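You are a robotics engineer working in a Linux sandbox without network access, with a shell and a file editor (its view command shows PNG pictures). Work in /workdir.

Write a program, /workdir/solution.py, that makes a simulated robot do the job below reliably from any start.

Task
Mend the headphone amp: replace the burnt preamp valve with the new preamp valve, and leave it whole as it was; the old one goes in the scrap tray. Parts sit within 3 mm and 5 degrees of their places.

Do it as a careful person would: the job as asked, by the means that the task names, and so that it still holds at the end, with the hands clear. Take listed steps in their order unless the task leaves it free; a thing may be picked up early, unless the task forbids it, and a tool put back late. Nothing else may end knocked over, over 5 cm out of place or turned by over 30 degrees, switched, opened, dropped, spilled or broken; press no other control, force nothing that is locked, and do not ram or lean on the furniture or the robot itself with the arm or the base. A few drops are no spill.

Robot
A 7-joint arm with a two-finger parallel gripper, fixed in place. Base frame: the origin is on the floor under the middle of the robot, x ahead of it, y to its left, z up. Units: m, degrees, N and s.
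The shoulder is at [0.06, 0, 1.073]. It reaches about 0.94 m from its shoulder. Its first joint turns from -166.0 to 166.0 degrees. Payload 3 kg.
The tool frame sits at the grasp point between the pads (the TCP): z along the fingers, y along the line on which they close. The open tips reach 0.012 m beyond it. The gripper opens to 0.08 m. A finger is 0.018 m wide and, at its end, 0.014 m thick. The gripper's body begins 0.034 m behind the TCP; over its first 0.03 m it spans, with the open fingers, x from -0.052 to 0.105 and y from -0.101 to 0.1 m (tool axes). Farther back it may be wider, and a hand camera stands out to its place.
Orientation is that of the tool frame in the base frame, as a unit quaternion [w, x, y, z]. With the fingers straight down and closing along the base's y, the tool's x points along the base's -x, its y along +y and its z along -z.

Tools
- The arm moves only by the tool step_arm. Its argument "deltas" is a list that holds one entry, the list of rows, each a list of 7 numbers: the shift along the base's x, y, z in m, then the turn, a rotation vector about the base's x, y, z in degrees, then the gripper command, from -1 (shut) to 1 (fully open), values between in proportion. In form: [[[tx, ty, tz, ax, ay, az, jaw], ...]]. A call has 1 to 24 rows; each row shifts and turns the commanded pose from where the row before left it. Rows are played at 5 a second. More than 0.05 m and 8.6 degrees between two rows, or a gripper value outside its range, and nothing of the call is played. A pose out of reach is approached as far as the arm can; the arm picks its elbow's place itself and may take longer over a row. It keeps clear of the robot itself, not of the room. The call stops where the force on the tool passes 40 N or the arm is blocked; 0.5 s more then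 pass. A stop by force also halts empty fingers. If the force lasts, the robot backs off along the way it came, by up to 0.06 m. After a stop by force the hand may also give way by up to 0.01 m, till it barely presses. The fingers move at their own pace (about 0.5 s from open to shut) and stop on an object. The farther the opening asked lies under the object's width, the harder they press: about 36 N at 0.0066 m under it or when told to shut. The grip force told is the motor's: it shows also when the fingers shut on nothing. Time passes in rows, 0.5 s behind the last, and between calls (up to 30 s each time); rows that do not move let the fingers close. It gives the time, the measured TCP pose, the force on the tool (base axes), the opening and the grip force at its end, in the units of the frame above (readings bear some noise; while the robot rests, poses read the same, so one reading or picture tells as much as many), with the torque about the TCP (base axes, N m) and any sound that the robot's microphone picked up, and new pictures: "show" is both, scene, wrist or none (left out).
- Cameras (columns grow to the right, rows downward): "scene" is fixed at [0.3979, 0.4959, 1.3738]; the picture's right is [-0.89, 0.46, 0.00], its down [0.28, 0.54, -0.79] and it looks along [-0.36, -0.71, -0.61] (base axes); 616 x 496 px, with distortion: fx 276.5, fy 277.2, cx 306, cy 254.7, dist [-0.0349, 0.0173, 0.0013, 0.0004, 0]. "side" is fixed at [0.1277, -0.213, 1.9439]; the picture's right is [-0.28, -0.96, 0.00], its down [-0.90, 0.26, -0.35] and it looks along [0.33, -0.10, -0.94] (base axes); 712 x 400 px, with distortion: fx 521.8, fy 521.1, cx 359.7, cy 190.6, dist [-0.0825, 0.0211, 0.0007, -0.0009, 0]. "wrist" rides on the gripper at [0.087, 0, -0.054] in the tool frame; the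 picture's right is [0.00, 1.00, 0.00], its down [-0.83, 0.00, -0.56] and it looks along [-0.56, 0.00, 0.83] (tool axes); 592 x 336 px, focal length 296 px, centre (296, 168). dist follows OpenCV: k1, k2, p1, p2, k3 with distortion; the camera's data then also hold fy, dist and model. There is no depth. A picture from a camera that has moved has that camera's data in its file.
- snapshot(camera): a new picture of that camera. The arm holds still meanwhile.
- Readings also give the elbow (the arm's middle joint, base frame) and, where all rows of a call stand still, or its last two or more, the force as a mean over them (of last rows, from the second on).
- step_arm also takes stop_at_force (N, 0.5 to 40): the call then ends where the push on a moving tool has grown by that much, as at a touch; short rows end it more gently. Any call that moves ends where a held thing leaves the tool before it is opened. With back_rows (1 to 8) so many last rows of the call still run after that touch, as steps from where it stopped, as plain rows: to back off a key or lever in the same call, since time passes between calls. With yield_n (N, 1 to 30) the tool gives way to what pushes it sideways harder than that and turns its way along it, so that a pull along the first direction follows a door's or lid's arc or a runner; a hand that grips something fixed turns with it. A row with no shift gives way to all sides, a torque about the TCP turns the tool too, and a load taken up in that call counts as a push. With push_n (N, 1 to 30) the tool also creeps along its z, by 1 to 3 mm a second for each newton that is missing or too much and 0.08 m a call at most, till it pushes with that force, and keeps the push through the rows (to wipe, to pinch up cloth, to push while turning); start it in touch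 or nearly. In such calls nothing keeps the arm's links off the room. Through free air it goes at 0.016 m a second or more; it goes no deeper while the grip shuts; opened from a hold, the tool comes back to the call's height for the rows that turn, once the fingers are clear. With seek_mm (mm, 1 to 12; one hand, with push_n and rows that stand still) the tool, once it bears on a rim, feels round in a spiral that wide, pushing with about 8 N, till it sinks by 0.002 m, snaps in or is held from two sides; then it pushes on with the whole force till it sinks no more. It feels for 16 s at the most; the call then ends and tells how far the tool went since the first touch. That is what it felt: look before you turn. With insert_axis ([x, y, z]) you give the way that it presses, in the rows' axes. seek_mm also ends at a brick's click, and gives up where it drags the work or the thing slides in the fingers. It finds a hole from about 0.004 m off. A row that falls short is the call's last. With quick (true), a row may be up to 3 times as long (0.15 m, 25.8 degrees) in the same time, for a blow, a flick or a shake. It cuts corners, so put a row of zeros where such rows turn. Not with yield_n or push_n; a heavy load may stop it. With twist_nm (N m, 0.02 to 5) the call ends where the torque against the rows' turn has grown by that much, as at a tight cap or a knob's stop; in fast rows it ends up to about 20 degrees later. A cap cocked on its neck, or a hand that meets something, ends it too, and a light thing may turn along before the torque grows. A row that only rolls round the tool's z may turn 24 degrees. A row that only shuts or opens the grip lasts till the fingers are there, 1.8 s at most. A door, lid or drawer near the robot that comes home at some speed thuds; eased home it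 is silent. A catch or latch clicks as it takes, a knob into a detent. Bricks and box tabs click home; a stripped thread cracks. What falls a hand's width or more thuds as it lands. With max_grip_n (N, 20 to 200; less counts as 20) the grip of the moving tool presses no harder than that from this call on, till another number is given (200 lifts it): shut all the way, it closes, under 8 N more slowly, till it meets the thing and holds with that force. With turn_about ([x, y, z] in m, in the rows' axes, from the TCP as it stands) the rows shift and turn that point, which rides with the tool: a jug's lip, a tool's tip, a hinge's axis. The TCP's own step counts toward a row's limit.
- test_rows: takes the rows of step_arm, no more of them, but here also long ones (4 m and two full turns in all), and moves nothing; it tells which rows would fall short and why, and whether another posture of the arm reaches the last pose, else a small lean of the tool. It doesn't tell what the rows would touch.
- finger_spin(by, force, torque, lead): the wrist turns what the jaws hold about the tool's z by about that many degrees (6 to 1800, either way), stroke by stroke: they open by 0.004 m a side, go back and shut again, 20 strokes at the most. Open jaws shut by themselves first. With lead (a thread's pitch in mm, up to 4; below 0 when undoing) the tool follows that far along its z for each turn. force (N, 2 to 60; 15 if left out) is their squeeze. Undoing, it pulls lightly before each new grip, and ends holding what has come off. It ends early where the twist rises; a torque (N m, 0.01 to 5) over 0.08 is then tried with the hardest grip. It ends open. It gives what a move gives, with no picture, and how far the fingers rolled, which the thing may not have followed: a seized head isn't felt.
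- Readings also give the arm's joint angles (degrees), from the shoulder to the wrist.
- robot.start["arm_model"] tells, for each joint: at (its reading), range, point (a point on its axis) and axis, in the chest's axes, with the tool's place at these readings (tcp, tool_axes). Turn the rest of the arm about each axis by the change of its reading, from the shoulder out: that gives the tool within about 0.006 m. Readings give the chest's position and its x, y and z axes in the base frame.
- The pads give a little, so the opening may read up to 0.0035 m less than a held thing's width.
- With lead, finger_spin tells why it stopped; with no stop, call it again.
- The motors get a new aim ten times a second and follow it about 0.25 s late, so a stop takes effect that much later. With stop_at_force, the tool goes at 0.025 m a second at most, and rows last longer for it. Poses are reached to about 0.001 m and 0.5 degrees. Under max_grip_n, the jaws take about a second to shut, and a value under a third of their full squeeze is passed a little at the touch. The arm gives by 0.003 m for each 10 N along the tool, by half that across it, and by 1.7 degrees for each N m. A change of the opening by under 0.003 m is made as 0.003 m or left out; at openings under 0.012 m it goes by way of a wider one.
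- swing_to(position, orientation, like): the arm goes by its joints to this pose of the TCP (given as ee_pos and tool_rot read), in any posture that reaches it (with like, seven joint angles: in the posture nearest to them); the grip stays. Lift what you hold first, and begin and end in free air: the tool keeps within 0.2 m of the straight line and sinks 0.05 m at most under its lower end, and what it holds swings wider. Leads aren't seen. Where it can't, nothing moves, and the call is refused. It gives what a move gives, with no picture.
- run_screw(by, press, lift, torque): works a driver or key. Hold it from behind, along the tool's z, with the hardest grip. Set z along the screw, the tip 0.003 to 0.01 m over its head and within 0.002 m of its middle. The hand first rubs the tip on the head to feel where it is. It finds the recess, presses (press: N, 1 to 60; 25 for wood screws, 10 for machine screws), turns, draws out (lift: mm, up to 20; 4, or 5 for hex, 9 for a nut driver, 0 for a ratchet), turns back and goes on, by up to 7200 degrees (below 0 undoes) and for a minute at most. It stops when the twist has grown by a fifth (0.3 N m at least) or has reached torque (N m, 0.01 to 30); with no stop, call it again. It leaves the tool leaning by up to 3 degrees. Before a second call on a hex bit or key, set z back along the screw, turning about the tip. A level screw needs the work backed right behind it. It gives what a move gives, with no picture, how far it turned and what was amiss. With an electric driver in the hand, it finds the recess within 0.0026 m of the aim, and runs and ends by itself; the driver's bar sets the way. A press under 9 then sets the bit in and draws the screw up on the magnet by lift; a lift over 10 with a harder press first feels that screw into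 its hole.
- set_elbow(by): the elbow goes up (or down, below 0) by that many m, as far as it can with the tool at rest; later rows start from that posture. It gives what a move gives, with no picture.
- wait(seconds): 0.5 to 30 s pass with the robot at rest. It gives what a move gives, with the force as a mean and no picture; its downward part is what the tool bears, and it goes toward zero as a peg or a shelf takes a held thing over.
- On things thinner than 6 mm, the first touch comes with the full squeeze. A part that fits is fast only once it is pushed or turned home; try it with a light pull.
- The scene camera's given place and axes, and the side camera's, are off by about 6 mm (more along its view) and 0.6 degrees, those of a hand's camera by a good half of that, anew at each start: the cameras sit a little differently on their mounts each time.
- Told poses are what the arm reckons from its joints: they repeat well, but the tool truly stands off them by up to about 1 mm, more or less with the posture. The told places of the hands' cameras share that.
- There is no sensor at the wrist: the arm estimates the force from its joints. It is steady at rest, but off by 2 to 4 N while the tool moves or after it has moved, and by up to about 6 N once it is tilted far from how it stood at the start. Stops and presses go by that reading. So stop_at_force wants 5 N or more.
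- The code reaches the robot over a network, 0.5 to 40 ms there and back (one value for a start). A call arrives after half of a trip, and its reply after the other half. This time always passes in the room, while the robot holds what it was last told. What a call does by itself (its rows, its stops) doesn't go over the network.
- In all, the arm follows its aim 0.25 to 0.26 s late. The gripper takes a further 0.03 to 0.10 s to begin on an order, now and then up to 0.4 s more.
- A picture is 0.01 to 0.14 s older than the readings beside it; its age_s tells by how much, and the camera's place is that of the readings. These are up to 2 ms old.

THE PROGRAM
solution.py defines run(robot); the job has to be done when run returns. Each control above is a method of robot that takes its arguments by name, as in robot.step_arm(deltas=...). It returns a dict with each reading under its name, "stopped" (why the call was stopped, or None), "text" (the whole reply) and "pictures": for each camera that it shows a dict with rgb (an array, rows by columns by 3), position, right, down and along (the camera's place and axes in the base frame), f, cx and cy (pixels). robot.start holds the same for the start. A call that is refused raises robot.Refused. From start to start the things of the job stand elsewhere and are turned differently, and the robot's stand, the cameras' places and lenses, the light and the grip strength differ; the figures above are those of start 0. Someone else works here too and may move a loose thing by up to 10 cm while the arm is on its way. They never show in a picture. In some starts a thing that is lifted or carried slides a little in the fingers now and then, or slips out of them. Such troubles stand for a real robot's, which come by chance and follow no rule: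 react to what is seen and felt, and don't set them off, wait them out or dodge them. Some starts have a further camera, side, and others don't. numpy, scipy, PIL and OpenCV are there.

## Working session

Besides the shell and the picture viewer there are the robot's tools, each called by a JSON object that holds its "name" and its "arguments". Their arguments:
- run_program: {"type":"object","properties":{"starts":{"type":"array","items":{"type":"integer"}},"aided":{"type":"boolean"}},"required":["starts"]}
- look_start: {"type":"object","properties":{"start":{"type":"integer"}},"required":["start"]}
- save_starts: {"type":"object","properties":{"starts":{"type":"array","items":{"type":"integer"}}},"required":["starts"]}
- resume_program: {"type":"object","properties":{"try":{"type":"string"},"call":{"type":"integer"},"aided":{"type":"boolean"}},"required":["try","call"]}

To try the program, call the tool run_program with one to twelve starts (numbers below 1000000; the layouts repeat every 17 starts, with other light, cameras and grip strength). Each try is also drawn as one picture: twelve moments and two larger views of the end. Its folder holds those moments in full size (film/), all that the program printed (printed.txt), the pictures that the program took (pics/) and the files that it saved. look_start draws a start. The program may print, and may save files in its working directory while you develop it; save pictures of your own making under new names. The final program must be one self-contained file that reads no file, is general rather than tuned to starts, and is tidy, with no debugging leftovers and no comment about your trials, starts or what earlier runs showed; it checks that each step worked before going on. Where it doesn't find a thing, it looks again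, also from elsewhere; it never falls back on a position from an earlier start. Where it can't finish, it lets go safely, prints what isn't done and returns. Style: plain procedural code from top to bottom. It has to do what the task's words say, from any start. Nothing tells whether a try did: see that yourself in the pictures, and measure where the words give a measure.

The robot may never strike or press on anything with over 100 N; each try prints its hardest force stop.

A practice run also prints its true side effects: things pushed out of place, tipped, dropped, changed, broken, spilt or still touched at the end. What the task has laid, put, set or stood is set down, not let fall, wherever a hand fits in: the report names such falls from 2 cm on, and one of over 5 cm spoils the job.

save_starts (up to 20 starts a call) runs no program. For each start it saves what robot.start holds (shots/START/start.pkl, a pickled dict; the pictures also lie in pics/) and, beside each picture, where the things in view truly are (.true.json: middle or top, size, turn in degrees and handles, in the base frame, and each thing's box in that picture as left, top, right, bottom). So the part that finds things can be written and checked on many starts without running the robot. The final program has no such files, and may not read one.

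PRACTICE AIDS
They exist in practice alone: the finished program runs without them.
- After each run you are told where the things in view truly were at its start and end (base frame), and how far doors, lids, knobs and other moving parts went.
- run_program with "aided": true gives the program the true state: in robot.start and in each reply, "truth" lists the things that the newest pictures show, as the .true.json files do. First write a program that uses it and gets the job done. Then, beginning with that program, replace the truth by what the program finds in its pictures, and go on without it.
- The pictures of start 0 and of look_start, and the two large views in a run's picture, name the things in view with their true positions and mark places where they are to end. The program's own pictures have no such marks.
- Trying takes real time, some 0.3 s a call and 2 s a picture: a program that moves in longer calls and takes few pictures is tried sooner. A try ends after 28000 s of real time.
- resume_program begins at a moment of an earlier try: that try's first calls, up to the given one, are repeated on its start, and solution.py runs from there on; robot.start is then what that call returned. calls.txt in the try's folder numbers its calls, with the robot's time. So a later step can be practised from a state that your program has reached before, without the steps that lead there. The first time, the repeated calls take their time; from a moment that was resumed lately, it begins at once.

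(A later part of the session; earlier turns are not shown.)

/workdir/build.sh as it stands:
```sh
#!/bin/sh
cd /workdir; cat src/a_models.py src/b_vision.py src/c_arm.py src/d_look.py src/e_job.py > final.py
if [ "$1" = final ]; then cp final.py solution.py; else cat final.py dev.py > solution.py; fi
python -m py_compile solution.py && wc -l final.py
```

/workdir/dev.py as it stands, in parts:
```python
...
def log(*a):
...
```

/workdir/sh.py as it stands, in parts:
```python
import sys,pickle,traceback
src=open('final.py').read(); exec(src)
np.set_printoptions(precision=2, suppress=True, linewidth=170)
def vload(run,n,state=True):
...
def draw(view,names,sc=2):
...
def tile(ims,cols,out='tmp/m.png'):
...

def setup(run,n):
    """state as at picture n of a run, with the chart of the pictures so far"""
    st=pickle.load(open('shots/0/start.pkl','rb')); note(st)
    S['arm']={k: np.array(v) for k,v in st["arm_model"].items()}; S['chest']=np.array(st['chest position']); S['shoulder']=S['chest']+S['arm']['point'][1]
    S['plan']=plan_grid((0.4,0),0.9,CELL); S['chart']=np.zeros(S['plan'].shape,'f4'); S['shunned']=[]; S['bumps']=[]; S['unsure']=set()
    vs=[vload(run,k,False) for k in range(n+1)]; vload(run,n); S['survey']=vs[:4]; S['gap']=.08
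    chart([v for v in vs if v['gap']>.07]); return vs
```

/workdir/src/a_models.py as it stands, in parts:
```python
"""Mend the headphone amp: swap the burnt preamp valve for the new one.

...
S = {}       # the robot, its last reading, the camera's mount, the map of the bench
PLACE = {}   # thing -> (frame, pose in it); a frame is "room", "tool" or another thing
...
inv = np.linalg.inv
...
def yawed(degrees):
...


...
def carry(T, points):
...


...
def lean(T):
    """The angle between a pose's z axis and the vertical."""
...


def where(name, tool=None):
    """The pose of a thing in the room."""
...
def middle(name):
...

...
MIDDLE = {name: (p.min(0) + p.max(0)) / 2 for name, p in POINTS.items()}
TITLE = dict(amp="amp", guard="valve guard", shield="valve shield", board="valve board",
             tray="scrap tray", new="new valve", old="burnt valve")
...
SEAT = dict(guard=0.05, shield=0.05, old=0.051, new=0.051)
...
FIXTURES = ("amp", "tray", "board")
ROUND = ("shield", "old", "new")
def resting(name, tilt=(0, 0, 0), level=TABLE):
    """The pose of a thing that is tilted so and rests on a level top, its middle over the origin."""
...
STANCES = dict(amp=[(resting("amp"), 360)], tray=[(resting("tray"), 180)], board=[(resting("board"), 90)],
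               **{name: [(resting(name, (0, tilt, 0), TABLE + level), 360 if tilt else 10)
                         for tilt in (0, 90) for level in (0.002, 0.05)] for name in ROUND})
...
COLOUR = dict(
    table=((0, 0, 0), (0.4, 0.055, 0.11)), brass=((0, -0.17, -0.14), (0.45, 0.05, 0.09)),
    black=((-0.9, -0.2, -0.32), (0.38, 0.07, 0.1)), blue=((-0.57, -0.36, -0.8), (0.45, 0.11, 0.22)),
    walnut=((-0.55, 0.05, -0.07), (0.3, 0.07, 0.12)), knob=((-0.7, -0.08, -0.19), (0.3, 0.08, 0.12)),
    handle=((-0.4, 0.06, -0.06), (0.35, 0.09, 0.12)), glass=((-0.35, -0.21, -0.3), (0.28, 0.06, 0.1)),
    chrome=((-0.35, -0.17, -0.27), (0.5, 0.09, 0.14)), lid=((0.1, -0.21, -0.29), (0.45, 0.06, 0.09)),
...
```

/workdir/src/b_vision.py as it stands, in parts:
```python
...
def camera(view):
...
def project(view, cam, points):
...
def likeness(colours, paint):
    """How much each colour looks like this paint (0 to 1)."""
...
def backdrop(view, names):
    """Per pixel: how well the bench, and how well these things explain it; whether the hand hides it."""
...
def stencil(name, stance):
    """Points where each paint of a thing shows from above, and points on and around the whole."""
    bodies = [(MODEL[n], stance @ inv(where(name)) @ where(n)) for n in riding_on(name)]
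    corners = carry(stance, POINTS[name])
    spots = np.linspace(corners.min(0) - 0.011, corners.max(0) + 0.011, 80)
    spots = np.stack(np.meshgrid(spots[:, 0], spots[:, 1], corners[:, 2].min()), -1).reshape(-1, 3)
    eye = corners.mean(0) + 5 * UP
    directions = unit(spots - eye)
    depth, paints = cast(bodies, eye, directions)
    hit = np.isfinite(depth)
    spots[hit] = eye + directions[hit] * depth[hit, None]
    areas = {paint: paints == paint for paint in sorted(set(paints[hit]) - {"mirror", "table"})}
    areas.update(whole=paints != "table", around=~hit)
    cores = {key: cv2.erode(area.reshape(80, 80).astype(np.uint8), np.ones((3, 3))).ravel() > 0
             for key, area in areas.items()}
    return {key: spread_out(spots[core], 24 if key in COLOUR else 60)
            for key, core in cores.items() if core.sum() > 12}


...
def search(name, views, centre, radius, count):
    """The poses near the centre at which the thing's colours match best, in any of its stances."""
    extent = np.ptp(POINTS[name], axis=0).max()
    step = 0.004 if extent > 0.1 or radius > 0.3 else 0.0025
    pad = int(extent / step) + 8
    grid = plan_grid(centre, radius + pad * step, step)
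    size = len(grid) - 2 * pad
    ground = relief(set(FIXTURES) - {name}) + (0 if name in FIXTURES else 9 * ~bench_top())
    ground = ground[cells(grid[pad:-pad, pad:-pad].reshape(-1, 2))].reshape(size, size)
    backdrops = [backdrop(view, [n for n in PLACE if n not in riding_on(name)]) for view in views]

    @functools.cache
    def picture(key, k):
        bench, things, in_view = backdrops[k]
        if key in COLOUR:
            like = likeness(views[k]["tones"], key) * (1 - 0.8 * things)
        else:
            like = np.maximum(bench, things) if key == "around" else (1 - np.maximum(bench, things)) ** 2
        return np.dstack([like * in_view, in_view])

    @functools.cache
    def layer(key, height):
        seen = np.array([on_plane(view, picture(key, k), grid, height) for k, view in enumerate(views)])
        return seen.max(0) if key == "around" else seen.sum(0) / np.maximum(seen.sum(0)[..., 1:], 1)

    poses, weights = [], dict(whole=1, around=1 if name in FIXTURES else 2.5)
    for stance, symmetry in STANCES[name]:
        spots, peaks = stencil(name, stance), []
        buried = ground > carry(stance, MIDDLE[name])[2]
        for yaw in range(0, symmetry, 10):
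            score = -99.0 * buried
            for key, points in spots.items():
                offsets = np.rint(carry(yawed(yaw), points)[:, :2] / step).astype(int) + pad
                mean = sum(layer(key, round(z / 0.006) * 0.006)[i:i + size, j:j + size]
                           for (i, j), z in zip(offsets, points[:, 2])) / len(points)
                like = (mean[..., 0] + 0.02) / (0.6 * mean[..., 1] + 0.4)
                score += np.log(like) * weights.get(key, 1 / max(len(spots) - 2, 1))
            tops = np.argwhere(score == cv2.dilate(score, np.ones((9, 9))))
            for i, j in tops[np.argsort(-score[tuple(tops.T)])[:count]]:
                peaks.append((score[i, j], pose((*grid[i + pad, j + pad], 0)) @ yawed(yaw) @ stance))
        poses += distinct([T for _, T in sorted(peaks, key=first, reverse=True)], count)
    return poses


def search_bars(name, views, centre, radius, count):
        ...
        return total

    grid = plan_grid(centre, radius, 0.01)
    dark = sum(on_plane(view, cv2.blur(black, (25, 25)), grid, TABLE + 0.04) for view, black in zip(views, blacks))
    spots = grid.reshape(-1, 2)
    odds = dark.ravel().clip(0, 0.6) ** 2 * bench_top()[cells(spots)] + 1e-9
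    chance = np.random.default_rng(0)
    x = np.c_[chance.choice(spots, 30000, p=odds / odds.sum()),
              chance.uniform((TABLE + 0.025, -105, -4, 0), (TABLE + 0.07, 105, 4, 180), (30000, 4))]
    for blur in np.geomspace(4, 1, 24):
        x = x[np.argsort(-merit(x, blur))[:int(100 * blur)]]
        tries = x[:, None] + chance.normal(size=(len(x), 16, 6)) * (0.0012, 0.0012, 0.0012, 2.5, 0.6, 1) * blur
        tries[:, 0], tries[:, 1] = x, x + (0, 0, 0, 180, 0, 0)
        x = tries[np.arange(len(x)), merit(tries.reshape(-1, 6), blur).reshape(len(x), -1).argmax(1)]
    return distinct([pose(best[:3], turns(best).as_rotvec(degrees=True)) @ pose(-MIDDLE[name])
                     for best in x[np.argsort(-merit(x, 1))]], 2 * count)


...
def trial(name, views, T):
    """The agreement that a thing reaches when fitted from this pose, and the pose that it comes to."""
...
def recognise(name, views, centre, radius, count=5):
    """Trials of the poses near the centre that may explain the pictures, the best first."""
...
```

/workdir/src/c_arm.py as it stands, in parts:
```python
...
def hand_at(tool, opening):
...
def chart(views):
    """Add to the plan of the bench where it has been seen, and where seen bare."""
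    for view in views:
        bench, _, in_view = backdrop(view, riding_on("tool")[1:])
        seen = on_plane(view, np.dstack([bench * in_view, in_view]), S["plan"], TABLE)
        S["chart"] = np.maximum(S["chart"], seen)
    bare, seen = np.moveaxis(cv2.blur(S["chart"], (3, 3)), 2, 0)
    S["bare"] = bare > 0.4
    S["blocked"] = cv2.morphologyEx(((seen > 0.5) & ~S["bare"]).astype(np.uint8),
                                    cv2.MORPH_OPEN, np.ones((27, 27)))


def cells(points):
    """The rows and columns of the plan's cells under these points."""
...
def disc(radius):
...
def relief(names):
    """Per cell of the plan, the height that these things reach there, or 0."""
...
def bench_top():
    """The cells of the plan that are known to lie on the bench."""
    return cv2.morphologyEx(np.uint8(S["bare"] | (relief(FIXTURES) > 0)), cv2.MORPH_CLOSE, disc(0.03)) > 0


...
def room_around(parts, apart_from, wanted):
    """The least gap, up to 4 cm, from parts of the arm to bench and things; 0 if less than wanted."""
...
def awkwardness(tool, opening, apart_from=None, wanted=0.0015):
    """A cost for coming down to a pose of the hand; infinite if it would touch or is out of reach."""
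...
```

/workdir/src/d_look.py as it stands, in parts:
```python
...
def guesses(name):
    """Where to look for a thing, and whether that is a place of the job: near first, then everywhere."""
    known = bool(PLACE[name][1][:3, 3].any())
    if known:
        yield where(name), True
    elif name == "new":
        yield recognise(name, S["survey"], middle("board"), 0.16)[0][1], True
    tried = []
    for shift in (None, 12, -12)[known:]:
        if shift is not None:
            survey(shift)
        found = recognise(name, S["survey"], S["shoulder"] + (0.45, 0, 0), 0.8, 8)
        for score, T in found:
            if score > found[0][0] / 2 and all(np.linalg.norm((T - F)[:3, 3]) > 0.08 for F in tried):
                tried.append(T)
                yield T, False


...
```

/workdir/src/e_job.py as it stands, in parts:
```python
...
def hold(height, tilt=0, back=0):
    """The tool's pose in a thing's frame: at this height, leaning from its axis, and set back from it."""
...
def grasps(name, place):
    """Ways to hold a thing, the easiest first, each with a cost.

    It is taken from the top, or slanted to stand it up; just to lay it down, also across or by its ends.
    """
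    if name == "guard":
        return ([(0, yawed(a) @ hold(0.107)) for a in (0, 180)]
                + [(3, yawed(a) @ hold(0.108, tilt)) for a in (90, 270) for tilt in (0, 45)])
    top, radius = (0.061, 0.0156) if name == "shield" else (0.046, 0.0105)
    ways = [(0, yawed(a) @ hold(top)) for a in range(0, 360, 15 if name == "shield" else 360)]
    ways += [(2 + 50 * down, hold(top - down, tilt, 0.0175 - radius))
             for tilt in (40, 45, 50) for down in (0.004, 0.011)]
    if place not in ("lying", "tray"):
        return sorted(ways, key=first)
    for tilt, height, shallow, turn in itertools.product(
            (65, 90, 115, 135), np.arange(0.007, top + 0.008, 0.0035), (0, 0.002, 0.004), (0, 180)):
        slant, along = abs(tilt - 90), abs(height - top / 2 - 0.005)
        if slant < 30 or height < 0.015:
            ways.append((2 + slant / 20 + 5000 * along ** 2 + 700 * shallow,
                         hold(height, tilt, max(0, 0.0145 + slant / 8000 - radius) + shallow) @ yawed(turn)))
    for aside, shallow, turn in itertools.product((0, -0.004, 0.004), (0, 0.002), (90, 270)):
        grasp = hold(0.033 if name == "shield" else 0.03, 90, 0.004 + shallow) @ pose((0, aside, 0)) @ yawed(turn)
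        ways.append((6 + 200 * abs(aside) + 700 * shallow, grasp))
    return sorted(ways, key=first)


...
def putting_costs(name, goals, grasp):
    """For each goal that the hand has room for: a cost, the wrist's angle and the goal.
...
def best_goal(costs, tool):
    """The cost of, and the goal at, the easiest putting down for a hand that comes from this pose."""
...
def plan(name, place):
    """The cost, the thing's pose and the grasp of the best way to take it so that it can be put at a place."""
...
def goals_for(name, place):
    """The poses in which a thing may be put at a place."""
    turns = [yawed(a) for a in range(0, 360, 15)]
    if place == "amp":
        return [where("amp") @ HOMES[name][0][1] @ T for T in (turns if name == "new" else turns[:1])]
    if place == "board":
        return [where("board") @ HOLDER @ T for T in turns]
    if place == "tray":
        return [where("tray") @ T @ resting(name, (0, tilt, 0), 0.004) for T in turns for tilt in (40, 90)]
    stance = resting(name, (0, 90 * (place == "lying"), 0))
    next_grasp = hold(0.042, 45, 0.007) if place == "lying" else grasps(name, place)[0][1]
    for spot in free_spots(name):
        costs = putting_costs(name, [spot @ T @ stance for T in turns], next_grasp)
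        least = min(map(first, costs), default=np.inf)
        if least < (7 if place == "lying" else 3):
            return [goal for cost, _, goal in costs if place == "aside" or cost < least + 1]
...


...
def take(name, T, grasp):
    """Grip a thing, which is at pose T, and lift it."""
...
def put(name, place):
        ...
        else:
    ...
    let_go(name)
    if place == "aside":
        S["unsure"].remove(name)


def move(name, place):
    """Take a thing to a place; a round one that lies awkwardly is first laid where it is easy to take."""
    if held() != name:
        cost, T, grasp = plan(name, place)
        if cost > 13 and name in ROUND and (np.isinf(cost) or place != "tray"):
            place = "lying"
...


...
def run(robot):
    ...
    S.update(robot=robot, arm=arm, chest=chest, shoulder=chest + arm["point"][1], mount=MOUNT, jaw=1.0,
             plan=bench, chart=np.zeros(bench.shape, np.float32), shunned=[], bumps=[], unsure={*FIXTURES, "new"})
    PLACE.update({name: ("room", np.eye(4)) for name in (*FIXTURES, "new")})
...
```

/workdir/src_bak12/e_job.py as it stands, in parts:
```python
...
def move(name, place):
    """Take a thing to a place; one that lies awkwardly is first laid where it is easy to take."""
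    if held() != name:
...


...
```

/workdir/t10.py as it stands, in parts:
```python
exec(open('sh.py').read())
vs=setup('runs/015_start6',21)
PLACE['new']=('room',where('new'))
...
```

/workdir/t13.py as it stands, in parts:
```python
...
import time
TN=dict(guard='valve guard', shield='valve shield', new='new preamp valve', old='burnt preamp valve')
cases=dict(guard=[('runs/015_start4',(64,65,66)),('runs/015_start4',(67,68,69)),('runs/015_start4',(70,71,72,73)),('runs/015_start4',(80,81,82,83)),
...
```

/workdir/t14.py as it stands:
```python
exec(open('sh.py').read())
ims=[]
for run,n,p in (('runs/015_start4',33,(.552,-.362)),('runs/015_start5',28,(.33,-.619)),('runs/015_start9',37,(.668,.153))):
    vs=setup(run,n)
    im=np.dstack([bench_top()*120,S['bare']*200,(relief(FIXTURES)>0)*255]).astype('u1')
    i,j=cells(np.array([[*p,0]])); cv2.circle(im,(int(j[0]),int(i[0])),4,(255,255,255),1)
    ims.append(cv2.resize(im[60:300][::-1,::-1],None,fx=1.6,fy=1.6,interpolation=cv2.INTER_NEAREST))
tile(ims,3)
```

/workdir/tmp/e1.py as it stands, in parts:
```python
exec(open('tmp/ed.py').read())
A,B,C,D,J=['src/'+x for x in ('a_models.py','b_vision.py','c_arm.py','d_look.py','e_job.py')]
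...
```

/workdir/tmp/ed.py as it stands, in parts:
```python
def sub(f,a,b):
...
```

View /workdir/tmp/m.png

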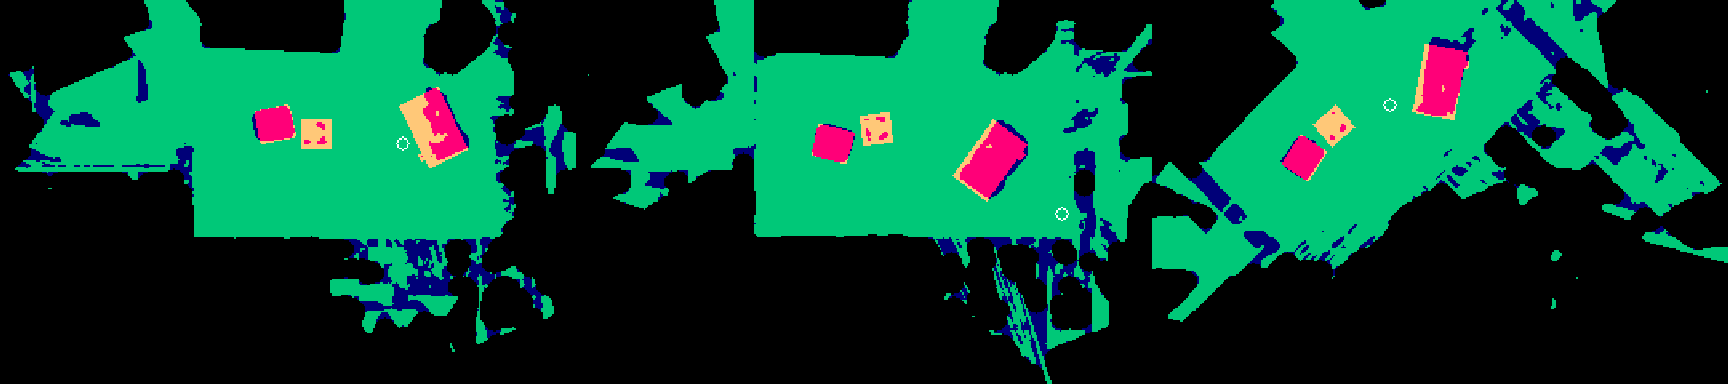

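```bash
cd /workdir && grep -n "recognise shield" runs/01[2-5]*/log.txt | cut -c1-150; cat > t15.py <<'E'
exec(open('sh.py').read())
import time,glob,re
name='shield'
cases=[]
for d in sorted(glob.glob('runs/01[2-5]*')):
    for m in re.finditer(r'recognise shield \[([\d, ]+)\]',open(d+'/log.txt').read()): cases.append((d,eval(m[1])))
for run,ns in cases[int(sys.argv[1])::2]:
    vs=setup(run,ns[-1]); vs=[vs[n] for n in ns]
    tr=[t for v in vs for t in v['truth'] if t['name']=='valve shield']
    if not tr: print(run,ns,'not in view'); continue
    nv=len(tr); tr=tr[0]; c=np.array(tr['centre'])
    if len(ns)==3 and np.linalg.norm(middle(name)-c)>.4: continue
    Ts=search(name,vs,c+(.03,.03,0),.3,30)
    d=np.array([np.linalg.norm(carry(T,MIDDLE[name])-c) for T in Ts]); ok=[(int(i)//30,int(i)%30,round(d[i]*1000),round(trial(name,vs,Ts[i])[0],2)) for i in np.flatnonzero(d<.015)]
    print(run[5:],ns,nv,tr['tilt'],c,len(Ts),ok)
E
(OMP_NUM_THREADS=1 python t15.py 0 > tmp/a.txt 2>&1 &  OMP_NUM_THREADS=1 python t15.py 1 > tmp/b.txt 2>&1; wait); cat tmp/a.txt tmp/b.txt | sort
```

```text
runs/013_start12/log.txt:104:[ 457.4 c243]   recognise shield [43, 44, 45] [(0.06, 581, 28, 751), (0.06, 589, 31, 749), (0.05, 586, 31, 755), (0.04, 5
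runs/013_start12/log.txt:107:[ 473.8 c254]   recognise shield [46, 47, 48] [(0.15, 586, 73, 767), (0.08, 580, 72, 758), (0.06, 571, 59, 762), (0.05, 5
runs/013_start12/log.txt:110:[ 491.6 c265]   recognise shield [49, 50, 51] [(0.11, 633, 85, 758), (0.05, 626, 105, 737), (0.05, 627, 92, 750), (0.04, 
runs/013_start12/log.txt:117:[ 510.5 c277]   recognise shield [52, 53, 54] [(0.09, 576, 69, 753), (0.06, 580, 64, 755), (0.05, 641, 84, 766), (0.05, 6
runs/013_start12/log.txt:124:[ 529.7 c289]   recognise shield [55, 56, 57] [(0.07, 636, 71, 765), (0.07, 634, 72, 756), (0.04, 635, 67, 764), (0.04, 6
runs/013_start12/log.txt:131:[ 548.8 c301]   recognise shield [58, 59, 60] [(0.07, 572, 83, 760), (0.06, 561, 87, 746), (0.06, 559, 88, 743), (0.05, 5
runs/014_start4/log.txt:80:[ 342.4 c187]   recognise shield [37, 38, 39] [(0.21, 597, -441, 772), (0.21, 597, -440, 772), (0.2, 565, -463, 768), (0.19
runs/014_start5/log.txt:56:[ 267.6 c141]   recognise shield [28, 29, 30] [(0.54, 529, -466, 780), (0.32, 509, -427, 786), (0.28, 535, -467, 775), (0.2
runs/014_start9/log.txt:118:[ 508.0 c279]   recognise shield [58, 59, 60] [(0.44, 739, -30, 759), (0.43, 740, -32, 759), (0.4, 740, -29, 759), (0.27, 
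runs/015_start4/log.txt:74:[ 311.2 c166]   recognise shield [31, 32, 33] [(0.73, 552, -362, 774), (0.73, 552, -362, 774), (0.73, 552, -363, 774), (0.7
runs/015_start4/log.txt:124:[ 487.1 c270]   recognise shield [51, 52, 53] [(0.74, 550, -356, 773), (0.73, 550, -356, 773), (0.73, 550, -356, 773), (0.
runs/015_start5/log.txt:52:[ 244.8 c136]   recognise shield [26, 27, 28] [(0.26, 277, -592, 754), (0.24, 361, -590, 812), (0.24, 277, -590, 752), (0.2
runs/015_start5/log.txt:55:[ 261.8 c146]   recognise shield [29, 30, 31] [(0.27, 258, -571, 820), (0.26, 258, -571, 820), (0.26, 257, -571, 819), (0.2
runs/015_start5/log.txt:58:[ 278.2 c155]   recognise shield [32, 33, 34] [(0.41, 330, -619, 756), (0.4, 330, -619, 756), (0.4, 330, -619, 756), (0.21,
runs/015_start5/log.txt:59:[ 296.9 c167]   recognise shield [35, 36, 37, 38] [(0.45, 749, 352, 768), (0.44, 746, 356, 762), (0.43, 654, -200, 763), (0
runs/015_start5/log.txt:62:[ 316.2 c177]   recognise shield [39, 40, 41] [(0.44, 866, 282, 788), (0.44, 869, 286, 789), (0.43, 875, 291, 784), (0.42, 
runs/015_start9/log.txt:187:[ 990.7 c508]   recognise shield [126, 127, 128] [(0.69, 737, -25, 823), (0.69, 737, -25, 823), (0.68, 737, -25, 823), (0.
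013_start12 (43, 44, 45) 3 0 [0.58 0.03 0.77] 149 [(0, 0, 2, 0.68), (4, 1, 8, 0.21)]
013_start12 (46, 47, 48) 3 0 [0.58 0.03 0.77] 150 [(0, 0, 2, 0.65), (4, 5, 6, 0.23)]
013_start12 (49, 50, 51) 3 0 [0.58 0.03 0.77] 148 [(0, 0, 3, 0.62), (4, 5, 6, 0.19)]
013_start12 (52, 53, 54) 3 0 [0.58 0.03 0.77] 150 [(0, 0, 2, 0.62), (4, 6, 6, 0.19)]
013_start12 (55, 56, 57) 3 0 [0.58 0.03 0.77] 150 [(0, 0, 3, 0.61), (4, 9, 6, 0.19)]
013_start12 (58, 59, 60) 3 0 [0.58 0.03 0.77] 150 [(0, 0, 3, 0.63), (4, 8, 7, 0.19)]
014_start4 (37, 38, 39) 3 0 [ 0.59 -0.43  0.82] 147 [(1, 3, 0, 0.65)]
014_start5 (28, 29, 30) 3 0 [ 0.63 -0.34  0.77] 149 [(0, 3, 3, 0.65)]
014_start9 (58, 59, 60) 3 0 [ 0.74 -0.03  0.82] 147 [(0, 28, 0, 0.68)]
015_start4 (31, 32, 33) 3 0 [ 0.55 -0.36  0.77] 145 [(0, 10, 2, 0.72)]
015_start4 (51, 52, 53) 3 0 [ 0.55 -0.36  0.77] 148 [(0, 4, 2, 0.73), (4, 15, 9, 0.24)]
015_start5 (26, 27, 28) 3 90 [ 0.33 -0.62  0.76] 148 []
015_start5 (29, 30, 31) 3 90 [ 0.33 -0.62  0.76] 148 []
015_start5 (32, 33, 34) 3 90 [ 0.33 -0.62  0.76] 149 [(2, 5, 11, 0.41), (2, 28, 10, 0.41), (2, 29, 13, 0.24)]
015_start5 (35, 36, 37, 38) 4 90 [ 0.33 -0.62  0.76] 149 []
015_start9 (126, 127, 128) 3 0 [ 0.74 -0.03  0.82] 149 [(1, 0, 0, 0.69)]
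```

```bash
cd /workdir && cat > tmp/e2.py <<'E'
exec(open('tmp/ed.py').read())
A,B,C,D,J=['src/'+x for x in ('a_models.py','b_vision.py','c_arm.py','d_look.py','e_job.py')]
sub(C,'''        S["chart"] = np.maximum(S["chart"], seen)
''','''        S["chart"] = np.maximum(S["chart"], seen)
        S["votes"] += seen @ (1, -0.5)
''')
sub(C,'''    """The cells of the plan that are known to lie on the bench."""
    return cv2.morphologyEx(np.uint8(S["bare"] | (relief(FIXTURES) > 0)), cv2.MORPH_CLOSE, disc(0.03)) > 0
''','''    """The cells of the plan that looked like the bench in most pictures, and those around the fixtures."""
    wood = cv2.morphologyEx(np.uint8(S["votes"] > 0), cv2.MORPH_OPEN, disc(0.015))
    near = cv2.dilate(relief(FIXTURES), disc(0.06)) > 0
    return cv2.morphologyEx(wood | near, cv2.MORPH_CLOSE, disc(0.04)) > 0
''')
sub(J,"shunned=[], bumps=[], ","votes=0.0, shunned=[], bumps=[], ")
sub('sh.py',"S['shunned']=[];","S['shunned']=[]; S['votes']=0.0;")
sub(B,'''    areas = {paint: paints == paint for paint in sorted(set(paints[hit]) - {"mirror", "table"})}
''','''    paints[paints == "mirror"] = "lid"
    areas = {paint: paints == paint for paint in sorted(set(paints[hit]) - {"table"})}
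''')
sub(B,'''(30000, 4))]
''','''(30000, 4))]
    x[::2, 2] += SEAT[name] * (relief(["amp"])[cells(x[::2])] > 0)
''')
E
python tmp/e2.py && ./build.sh && OMP_NUM_THREADS=1 python t14.py; (OMP_NUM_THREADS=1 python t15.py 0 > tmp/a.txt 2>&1 &  OMP_NUM_THREADS=1 python t15.py 1 > tmp/b.txt 2>&1; wait); cat tmp/a.txt tmp/b.txt | sort | tail -11
```

```text
1370 final.py
013_start12 (58, 59, 60) 3 0 [0.58 0.03 0.77] 150 [(0, 0, 3, 0.63), (4, 7, 7, 0.19)]
014_start4 (37, 38, 39) 3 0 [ 0.59 -0.43  0.82] 147 [(1, 3, 0, 0.65)]
014_start5 (28, 29, 30) 3 0 [ 0.63 -0.34  0.77] 149 [(0, 3, 3, 0.65)]
014_start9 (58, 59, 60) 3 0 [ 0.74 -0.03  0.82] 146 [(0, 27, 0, 0.68)]
015_start4 (31, 32, 33) 3 0 [ 0.55 -0.36  0.77] 145 [(0, 10, 2, 0.72)]
015_start4 (51, 52, 53) 3 0 [ 0.55 -0.36  0.77] 149 [(0, 4, 2, 0.73), (4, 15, 9, 0.24)]
015_start5 (26, 27, 28) 3 90 [ 0.33 -0.62  0.76] 149 []
015_start5 (29, 30, 31) 3 90 [ 0.33 -0.62  0.76] 148 []
015_start5 (32, 33, 34) 3 90 [ 0.33 -0.62  0.76] 150 []
015_start5 (35, 36, 37, 38) 4 90 [ 0.33 -0.62  0.76] 149 []
015_start9 (126, 127, 128) 3 0 [ 0.74 -0.03  0.82] 148 [(1, 0, 0, 0.69)]
```

View /workdir/tmp/m.png

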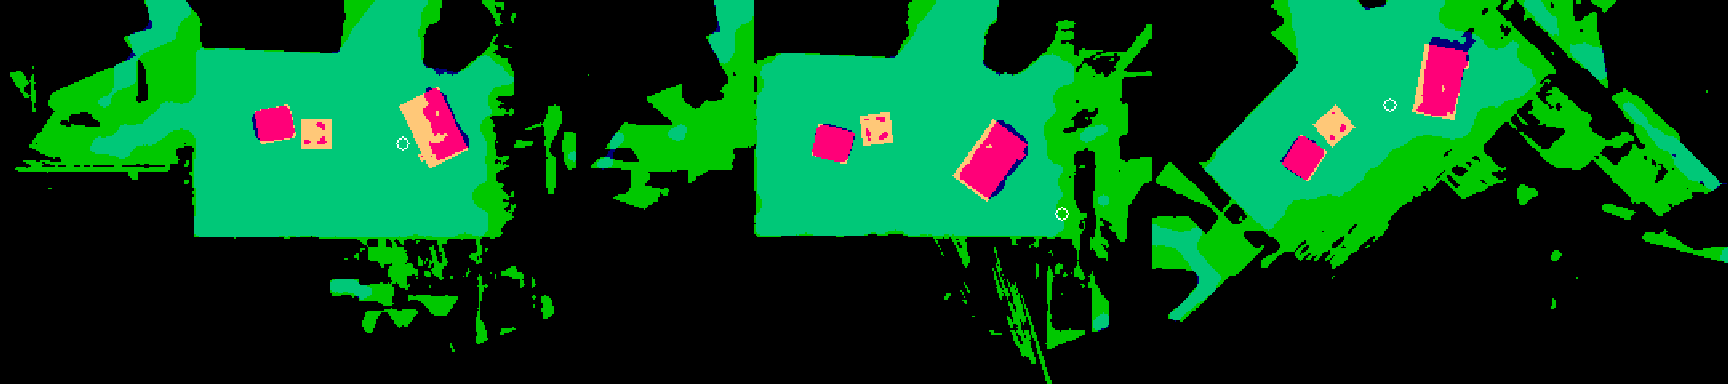

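```bash
cd /workdir && cat > tmp/e3.py <<'E'
exec(open('tmp/ed.py').read())
A,B,C,D,J=['src/'+x for x in ('a_models.py','b_vision.py','c_arm.py','d_look.py','e_job.py')]
sub(C,'''        S["votes"] += seen @ (1, -0.5)
''','')
sub(C,'''    """The cells of the plan that looked like the bench in most pictures, and those around the fixtures."""
    wood = cv2.morphologyEx(np.uint8(S["votes"] > 0), cv2.MORPH_OPEN, disc(0.015))
    near = cv2.dilate(relief(FIXTURES), disc(0.06)) > 0
    return cv2.morphologyEx(wood | near, cv2.MORPH_CLOSE, disc(0.04)) > 0
''','''    """The cells of the plan that may lie on the bench."""
    wide = cv2.morphologyEx(np.uint8(S["bare"]), cv2.MORPH_OPEN, disc(0.02)) | (relief(FIXTURES) > 0)
    return cv2.morphologyEx(wide, cv2.MORPH_CLOSE, disc(0.04)) > 0
''')
sub(J,"votes=0.0, ","")
E
python tmp/e3.py && ./build.sh && cat > t16.py <<'E'
exec(open('sh.py').read())
ims=[]
for run,ns,st in (('runs/015_start4',(31,32,33),0),('runs/015_start5',(26,27,28),2)):
    vs=setup(run,ns[-1]); vs=[vs[n] for n in ns]
    c=np.array([t for v in vs for t in v['truth'] if t['name']=='valve shield'][0]['centre'])
    keep=STANCES['shield']; STANCES['shield']=keep[st:st+1]
    Ts=search('shield',vs,c+(.03,.03,0),.3,10); STANCES['shield']=keep
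    for v in vs:
        im=draw(v,[],1)
        for k,T in enumerate(Ts):
            u=project(v,camera(v),carry(T,MIDDLE['shield'])); cv2.putText(im,str(k),tuple(int(x) for x in u),0,.5,(0,255,0),1)
        ims.append(im)
    for v in vs:
        b,t,i=backdrop(v,[n for n in PLACE if n!='shield'])
        ims.append((np.dstack([likeness(v['tones'],'lid')*(1-.8*t),(1-np.maximum(b,t))**2,b*0])*i[...,None]*255).astype('u1'))
tile(ims,3)
E
OMP_NUM_THREADS=1 python t16.py
```

```text
1368 final.py
```

View /workdir/tmp/m.png

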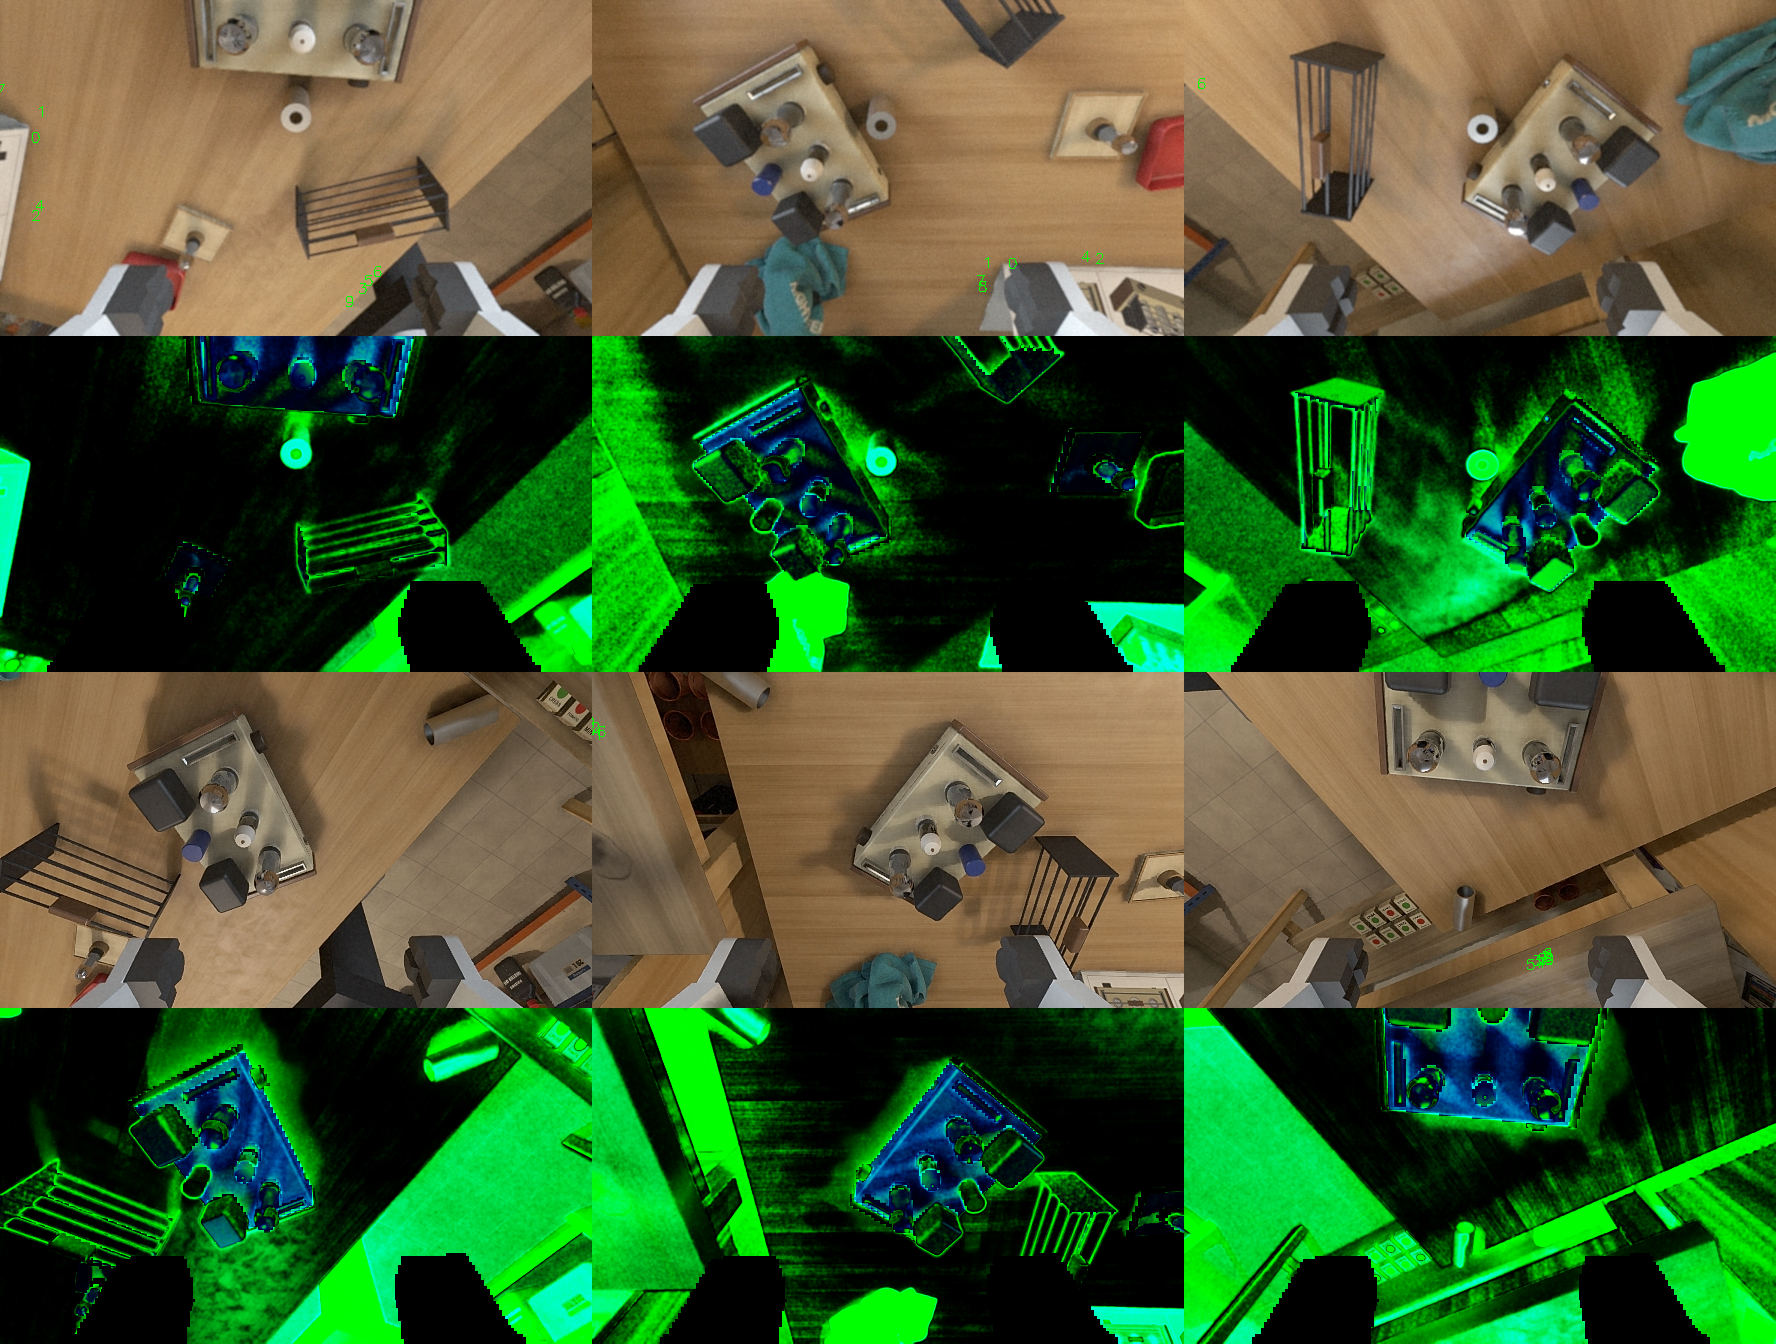

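```bash
cd /workdir && cat > t17.py <<'E'
import sys
s=open('sh.py').read().replace("exec(src)","src=src.replace('np.maximum(seen.sum(0)[..., 1:], 1)','np.maximum(seen.sum(0)[..., 1:], FL if len(views)==3 else 1)').replace('else 2.5)','else AW)'); exec(src)")
exec(s)
import time,glob,re
TN=dict(guard='valve guard', shield='valve shield', new='new preamp valve', old='burnt preamp valve')
cases=[]
for d in sorted(glob.glob('runs/01[3-5]*')):
    for m in re.finditer(r'recognise (shield|old|new) \[([\d, ]+)\]',open(d+'/log.txt').read()):
        ns=eval(m[2])
        if len(ns)==3 and not (d.endswith('013_start12') and ns[0]>46): cases.append((d,m[1],ns))
for run,name,ns in cases[int(sys.argv[1])::2]:
    vs=setup(run,ns[-1]); vs=[vs[n] for n in ns]
    tr=[t for v in vs for t in v['truth'] if t['name']==TN[name]]
    if not tr: continue
    tr=tr[0]; c=np.array(tr['centre'])
    if np.linalg.norm(middle(name)-c)>.4 or (PLACE[name][0]=='room' and np.linalg.norm(middle(name)-c)<.004): continue
    keep=STANCES[name]; k=2*(tr['tilt']>45)+(c[2]-(0.033 if tr['tilt']<45 else .012)>.775); STANCES[name]=keep[k:k+1]
    out=[]
    for FL,AW in ((1,2.5),(2.5,2.5),(2.5,1.5),(3,1),(3,.5)):
        Ts=search(name,vs,c+(.03,.03,0),.27,30)
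        d=np.array([np.linalg.norm(carry(T,MIDDLE[name])-c) for T in Ts]); out.append(np.flatnonzero(d<.012)[:1].tolist())
    STANCES[name]=keep
    print(run[5:],name,ns[0],tr['tilt'],k,out)
E
(OMP_NUM_THREADS=1 python t17.py 0 > tmp/a.txt 2>&1 &  OMP_NUM_THREADS=1 python t17.py 1 > tmp/b.txt 2>&1; wait); cat tmp/a.txt tmp/b.txt | sort -k2,2 -k1,1
```

```text
013_start16 new 20 0 0 [[7], [4], [5], [4], [5]]
014_start6 new 19 90 2 [[0], [0], [0], [0], [0]]
014_start9 new 21 90 2 [[0], [0], [0], [0], [0]]
014_start9 new 30 90 2 [[0], [0], [0], [0], [0]]
014_start9 new 39 90 2 [[0], [0], [0], [0], [0]]
015_start6 new 19 90 2 [[0], [0], [0], [0], [0]]
015_start9 new 21 97 2 [[0], [0], [0], [0], [0]]
013_start10 old 34 90 2 [[0], [0], [0], [0], [0]]
013_start12 old 34 90 2 [[0], [0], [0], [0], [0]]
013_start13 old 42 90 2 [[0], [0], [0], [0], [0]]
013_start14 old 34 90 2 [[0], [0], [0], [0], [0]]
013_start16 old 29 90 2 [[0], [0], [0], [0], [0]]
013_start7 old 34 90 2 [[0], [0], [0], [0], [0]]
014_start4 old 109 0 0 [[10], [10], [4], [2], [0]]
014_start4 old 112 0 0 [[2], [2], [1], [0], [0]]
014_start4 old 152 0 0 [[3], [2], [2], [0], [0]]
014_start4 old 155 0 0 [[0], [0], [0], [0], [0]]
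014_start4 old 171 0 0 [[10], [10], [2], [2], [0]]
014_start4 old 49 0 0 [[4], [2], [2], [0], [0]]
014_start4 old 52 0 0 [[1], [0], [0], [0], [0]]
014_start4 old 55 0 0 [[3], [2], [1], [0], [0]]
014_start4 old 65 0 0 [[4], [4], [2], [3], [0]]
014_start4 old 93 0 0 [[4], [2], [2], [0], [0]]
014_start4 old 96 0 0 [[1], [0], [0], [0], [0]]
014_start4 old 99 0 0 [[7], [1], [1], [0], [0]]
014_start9 old 67 90 3 [[0], [0], [0], [0], [0]]
015_start4 old 40 90 2 [[0], [0], [0], [0], [0]]
015_start9 old 135 90 3 [[0], [0], [0], [0], [0]]
013_start12 shield 43 0 0 [[0], [0], [0], [0], [0]]
013_start12 shield 46 0 0 [[0], [0], [0], [0], [0]]
014_start4 shield 37 0 1 [[3], [0], [0], [0], [0]]
014_start5 shield 28 0 0 [[2], [1], [0], [0], [0]]
014_start9 shield 58 0 1 [[0], [0], [0], [0], [0]]
015_start4 shield 31 0 0 [[4], [0], [0], [0], [0]]
015_start4 shield 51 0 0 [[3], [0], [0], [0], [0]]
015_start5 shield 26 90 2 [[], [], [], [20], [10]]
015_start5 shield 29 90 2 [[0], [0], [0], [0], [0]]
015_start5 shield 32 90 2 [[0], [0], [0], [0], [3]]
015_start9 shield 126 0 1 [[0], [0], [0], [0], [0]]
```

```bash
cd /workdir && cat > tmp/e4.py <<'E'
exec(open('tmp/ed.py').read())
A,B,C,D,J=['src/'+x for x in ('a_models.py','b_vision.py','c_arm.py','d_look.py','e_job.py')]
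sub(B,'''        return seen.max(0) if key == "around" else seen.sum(0) / np.maximum(seen.sum(0)[..., 1:], 1)
''','''        return seen.max(0) if key == "around" else seen.sum(0) / np.maximum(seen.sum(0)[..., 1:], overlap)
''')
sub(B,'''    backdrops = [backdrop''','''    overlap = 1 if views is S["survey"] else len(views)  # how many of the pictures should show a place
    backdrops = [backdrop''')
sub(B,'''    poses, weights = [], dict(whole=1, around=1 if name in FIXTURES else 2.5)
''','''    poses = []
''')
sub(B,"score += np.log(like) * weights.get(key, 1 / max(len(spots) - 2, 1))","score += np.log(like) / (len(spots) - 2 if key in COLOUR else 1)")
sub(D,'''        found = recognise(name, S["survey"], S["shoulder"] + (0.45, 0, 0), 0.8, 8)
''','''        found = recognise(name, S["survey"], centre, radius, 8)
''')
sub(D,'''    if known:
        yield where(name), True
''','''    centre, radius = (middle(name), 0.5) if known else (S["shoulder"] + (0.45, 0, 0), 0.8)
    if known:
        yield where(name), True
''')
E
python tmp/e4.py && ./build.sh && cat > t18.py <<'E'
exec(open('sh.py').read())
import time,glob,re
done=set()
for d in sorted(glob.glob('runs/01[1-5]*'))[int(sys.argv[1])::2]:
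    L=open(d+'/log.txt').read()
    m=re.search(r'agree new \[(\d+), (\d+), (\d+)\]',L); n=int(m[1])
    vs=setup(d,n-1); PLACE['board']=vload(d,n,False)['PLACE']['board']
    c=np.array([t for v in vs[:4] for t in v['truth'] if t['name']=='new preamp valve'][0]['centre'])
    res=recognise('new',S['survey'],middle('board'),.16)
    print(d[5:],*[f"{np.linalg.norm(carry(F,(0,0,.03))-c)*1000:.0f}:{s:.2f}" for s,F in res[:3]])
E
(OMP_NUM_THREADS=1 python t18.py 0 > tmp/a.txt 2>&1 &  OMP_NUM_THREADS=1 python t18.py 1 > tmp/b.txt 2>&1; wait); cat tmp/a.txt tmp/b.txt | sort
```

```text
1370 final.py
011_start0 2:0.47 6:0.34 3:0.30
011_start1 5:0.54 6:0.44 3:0.41
011_start2 1:0.63 5:0.41 5:0.41
011_start3 1:0.55 5:0.53 5:0.40
012_start10 5:0.59 5:0.56 17:0.39
012_start11 9:0.27 7:0.27 11:0.25
012_start13 1:0.67 2:0.58 2:0.47
012_start14 1:0.60 5:0.54 33:0.44
012_start15 3:0.47 7:0.32 5:0.27
012_start16 5:0.52 15:0.39 7:0.36
012_start7 5:0.48 4:0.38 11:0.28
012_start8 2:0.60 5:0.34 4:0.33
013_start10 3:0.63 5:0.54 9:0.46
013_start12 7:0.55 3:0.48 15:0.40
013_start13 2:0.68 1:0.65 3:0.47
013_start14 1:0.60 5:0.52 9:0.49
013_start16 4:0.55 6:0.42 8:0.41
013_start7 4:0.49 4:0.38 8:0.33
014_start4 4:0.46 4:0.34 4:0.34
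014_start5 1:0.56 7:0.48 8:0.45
014_start6 1:0.68 4:0.47 3:0.44
014_start9 1:0.62 4:0.57 2:0.42
015_start4 3:0.47 4:0.33 3:0.32
015_start5 1:0.56 2:0.52 2:0.49
015_start6 2:0.67 4:0.58 3:0.44
015_start9 1:0.61 4:0.58 34:0.42
```

```bash
cd /workdir && cat > t19.py <<'E'
exec(open('sh.py').read())
vs=setup('runs/015_start4',69)
PLACE['guard']=('room',recognise('guard',vs[67:70],middle('guard'),.25)[0][1])
print(inv(where('amp'))@where('guard'))
goals=goals_for('guard','aside')
for a in (90,270):
  for tilt in (45,55,65,75,90,105):
    for h in (.108,.104):
      g=yawed(a)@hold(h,tilt); tool=where('guard')@g
      print(a,tilt,h,f"hand {180-lean(tool):.0f} room {room_around(hand_at(tool,.051),'guard',-1)*1000:.0f} pick {awkwardness(tool,.051,'guard'):.1f} put {best_goal(putting_costs('guard',goals,g),tool)[0]:.1f}")
vs=setup('runs/015_start6',21)
PLACE['new']=('room',recognise('new',vs[19:22],np.array([.46,-.18,.75]),.16)[0][1])
print(plan('new','lying')[0])
E
OMP_NUM_THREADS=1 python t19.py
```

```text
[[-1.    0.03 -0.06  0.04]
 [-0.06 -0.44  0.9  -0.14]
 [-0.    0.9   0.44  0.02]
 [ 0.    0.    0.    1.  ]]
90 45 0.108 hand 109 room -80 pick inf put 3.1
90 45 0.104 hand 109 room -82 pick inf put 3.1
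90 55 0.108 hand 119 room -123 pick inf put 3.0
90 55 0.104 hand 119 room -124 pick inf put 3.0
90 65 0.108 hand 129 room -160 pick inf put 3.9
90 65 0.104 hand 129 room -161 pick inf put 4.0
90 75 0.108 hand 139 room -189 pick inf put 4.5
90 75 0.104 hand 139 room -191 pick inf put 4.5
90 90 0.108 hand 154 room -219 pick inf put inf
90 90 0.104 hand 154 room -221 pick inf put inf
90 105 0.108 hand 169 room -229 pick inf put inf
90 105 0.104 hand 169 room -231 pick inf put inf
270 45 0.108 hand 19 room -25 pick inf put 2.0
270 45 0.104 hand 19 room -23 pick inf put 2.0
270 55 0.108 hand 9 room -16 pick inf put 1.9
270 55 0.104 hand 9 room -15 pick inf put 1.9
270 65 0.108 hand 1 room -9 pick inf put 2.2
270 65 0.104 hand 1 room -7 pick inf put 2.3
270 75 0.108 hand 11 room -3 pick inf put 2.9
270 75 0.104 hand 11 room -2 pick inf put 3.0
270 90 0.108 hand 26 room 6 pick 2.2 put inf
270 90 0.104 hand 26 room 7 pick 1.9 put inf
270 105 0.108 hand 41 room 6 pick inf put inf
270 105 0.104 hand 41 room 5 pick inf put inf
9.266209982170176
```

```bash
cd /workdir && cat > tmp/e5.py <<'E'
exec(open('tmp/ed.py').read())
A,B,C,D,J=['src/'+x for x in ('a_models.py','b_vision.py','c_arm.py','d_look.py','e_job.py')]
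sub(J,'''                + [(3, yawed(a) @ hold(0.108, tilt)) for a in (90, 270) for tilt in (0, 45)])
''','''                + [(3 + abs(tilt - 45) / 45, yawed(a) @ hold(0.107, tilt))
                   for tilt in (45, 60, 0, 90, 105) for a in (90, 270)])
''')
sub(J,'''    stance = resting(name, (0, 90 * (place == "lying"), 0))
    next_grasp = hold(0.042, 45, 0.007) if place == "lying" else grasps(name, place)[0][1]
''','''    if place == "aside":
        stance, next_grasp = resting(name), grasps(name, place)[0][1]
    elif name == "guard":
        side = 90 * np.sign(where(name)[2, 1])
        stance, next_grasp = resting(name, (side, 0, 0)), yawed(-side) @ hold(0.107, 45)
    else:
        stance, next_grasp = resting(name, (0, 90, 0)), hold(0.042, 45, 0.007)
''')
sub(J,'''    """Take a thing to a place; a round one that lies awkwardly is first laid where it is easy to take."""''','''    """Take a thing to a place; one that lies awkwardly is first laid where it is easy to take."""''')
sub(J,'''if cost > 13 and name in ROUND and (np.isinf(cost) or place != "tray"):''','''if cost > 13 and lean(where(name)) > 30 and (np.isinf(cost) or place != "tray"):''')
E
python tmp/e5.py && ./build.sh && cat > t19.py <<'E'
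exec(open('sh.py').read())
vs=setup('runs/015_start4',69)
PLACE['guard']=('room',recognise('guard',vs[67:70],middle('guard'),.25)[0][1])
print(plan('guard','aside')[0],plan('guard','lying'))
vs=setup('runs/014_start6',35)
print({k:(f,middle(k)) for k,(f,T) in PLACE.items()}, plan('shield','aside')[0])
E
OMP_NUM_THREADS=1 python t19.py; echo "DROP.update(guard=.9, shield=.9, old=.3, new=.3); SEED=1" >> solution.py
```

```text
1376 final.py
inf (np.float64(8.134977640441848), array([[ 0.87, -0.21,  0.44,  0.49],
       [ 0.49,  0.38, -0.78, -0.33],
       [-0.  ,  0.9 ,  0.44,  0.76],
       [ 0.  ,  0.  ,  0.  ,  1.  ]]), array([[-0.  ,  1.  , -0.  ,  0.  ],
       [-0.  , -0.  , -1.  ,  0.  ],
       [-1.  ,  0.  ,  0.  ,  0.11],
       [ 0.  ,  0.  ,  0.  ,  1.  ]]))
{'amp': ('room', array([ 0.58, -0.38,  0.81])), 'tray': ('room', array([ 0.62, -0.  ,  0.75])), 'board': ('room', array([ 0.62, -0.14,  0.75])), 'new': ('room', array([ 0.62, -0.14,  0.78])), 'old': ('amp', array([ 0.56, -0.37,  0.82])), 'shield': ('room', array([ 0.56, -0.37,  0.82])), 'guard': ('room', array([ 0.42, -0.27,  0.8 ]))} 2.270106517131664
```

```bash
cd /workdir && sed -i 's/if cost > 13 and lean(where(name)) > 30 and/if cost > 13 and (name in ROUND or lean(where(name)) > 30) and/' src/e_job.py && ./build.sh && echo "DROP.update(guard=.9, shield=.7, old=.2, new=.3); SEED=1" >> solution.py
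```

```text
1376 final.py
```

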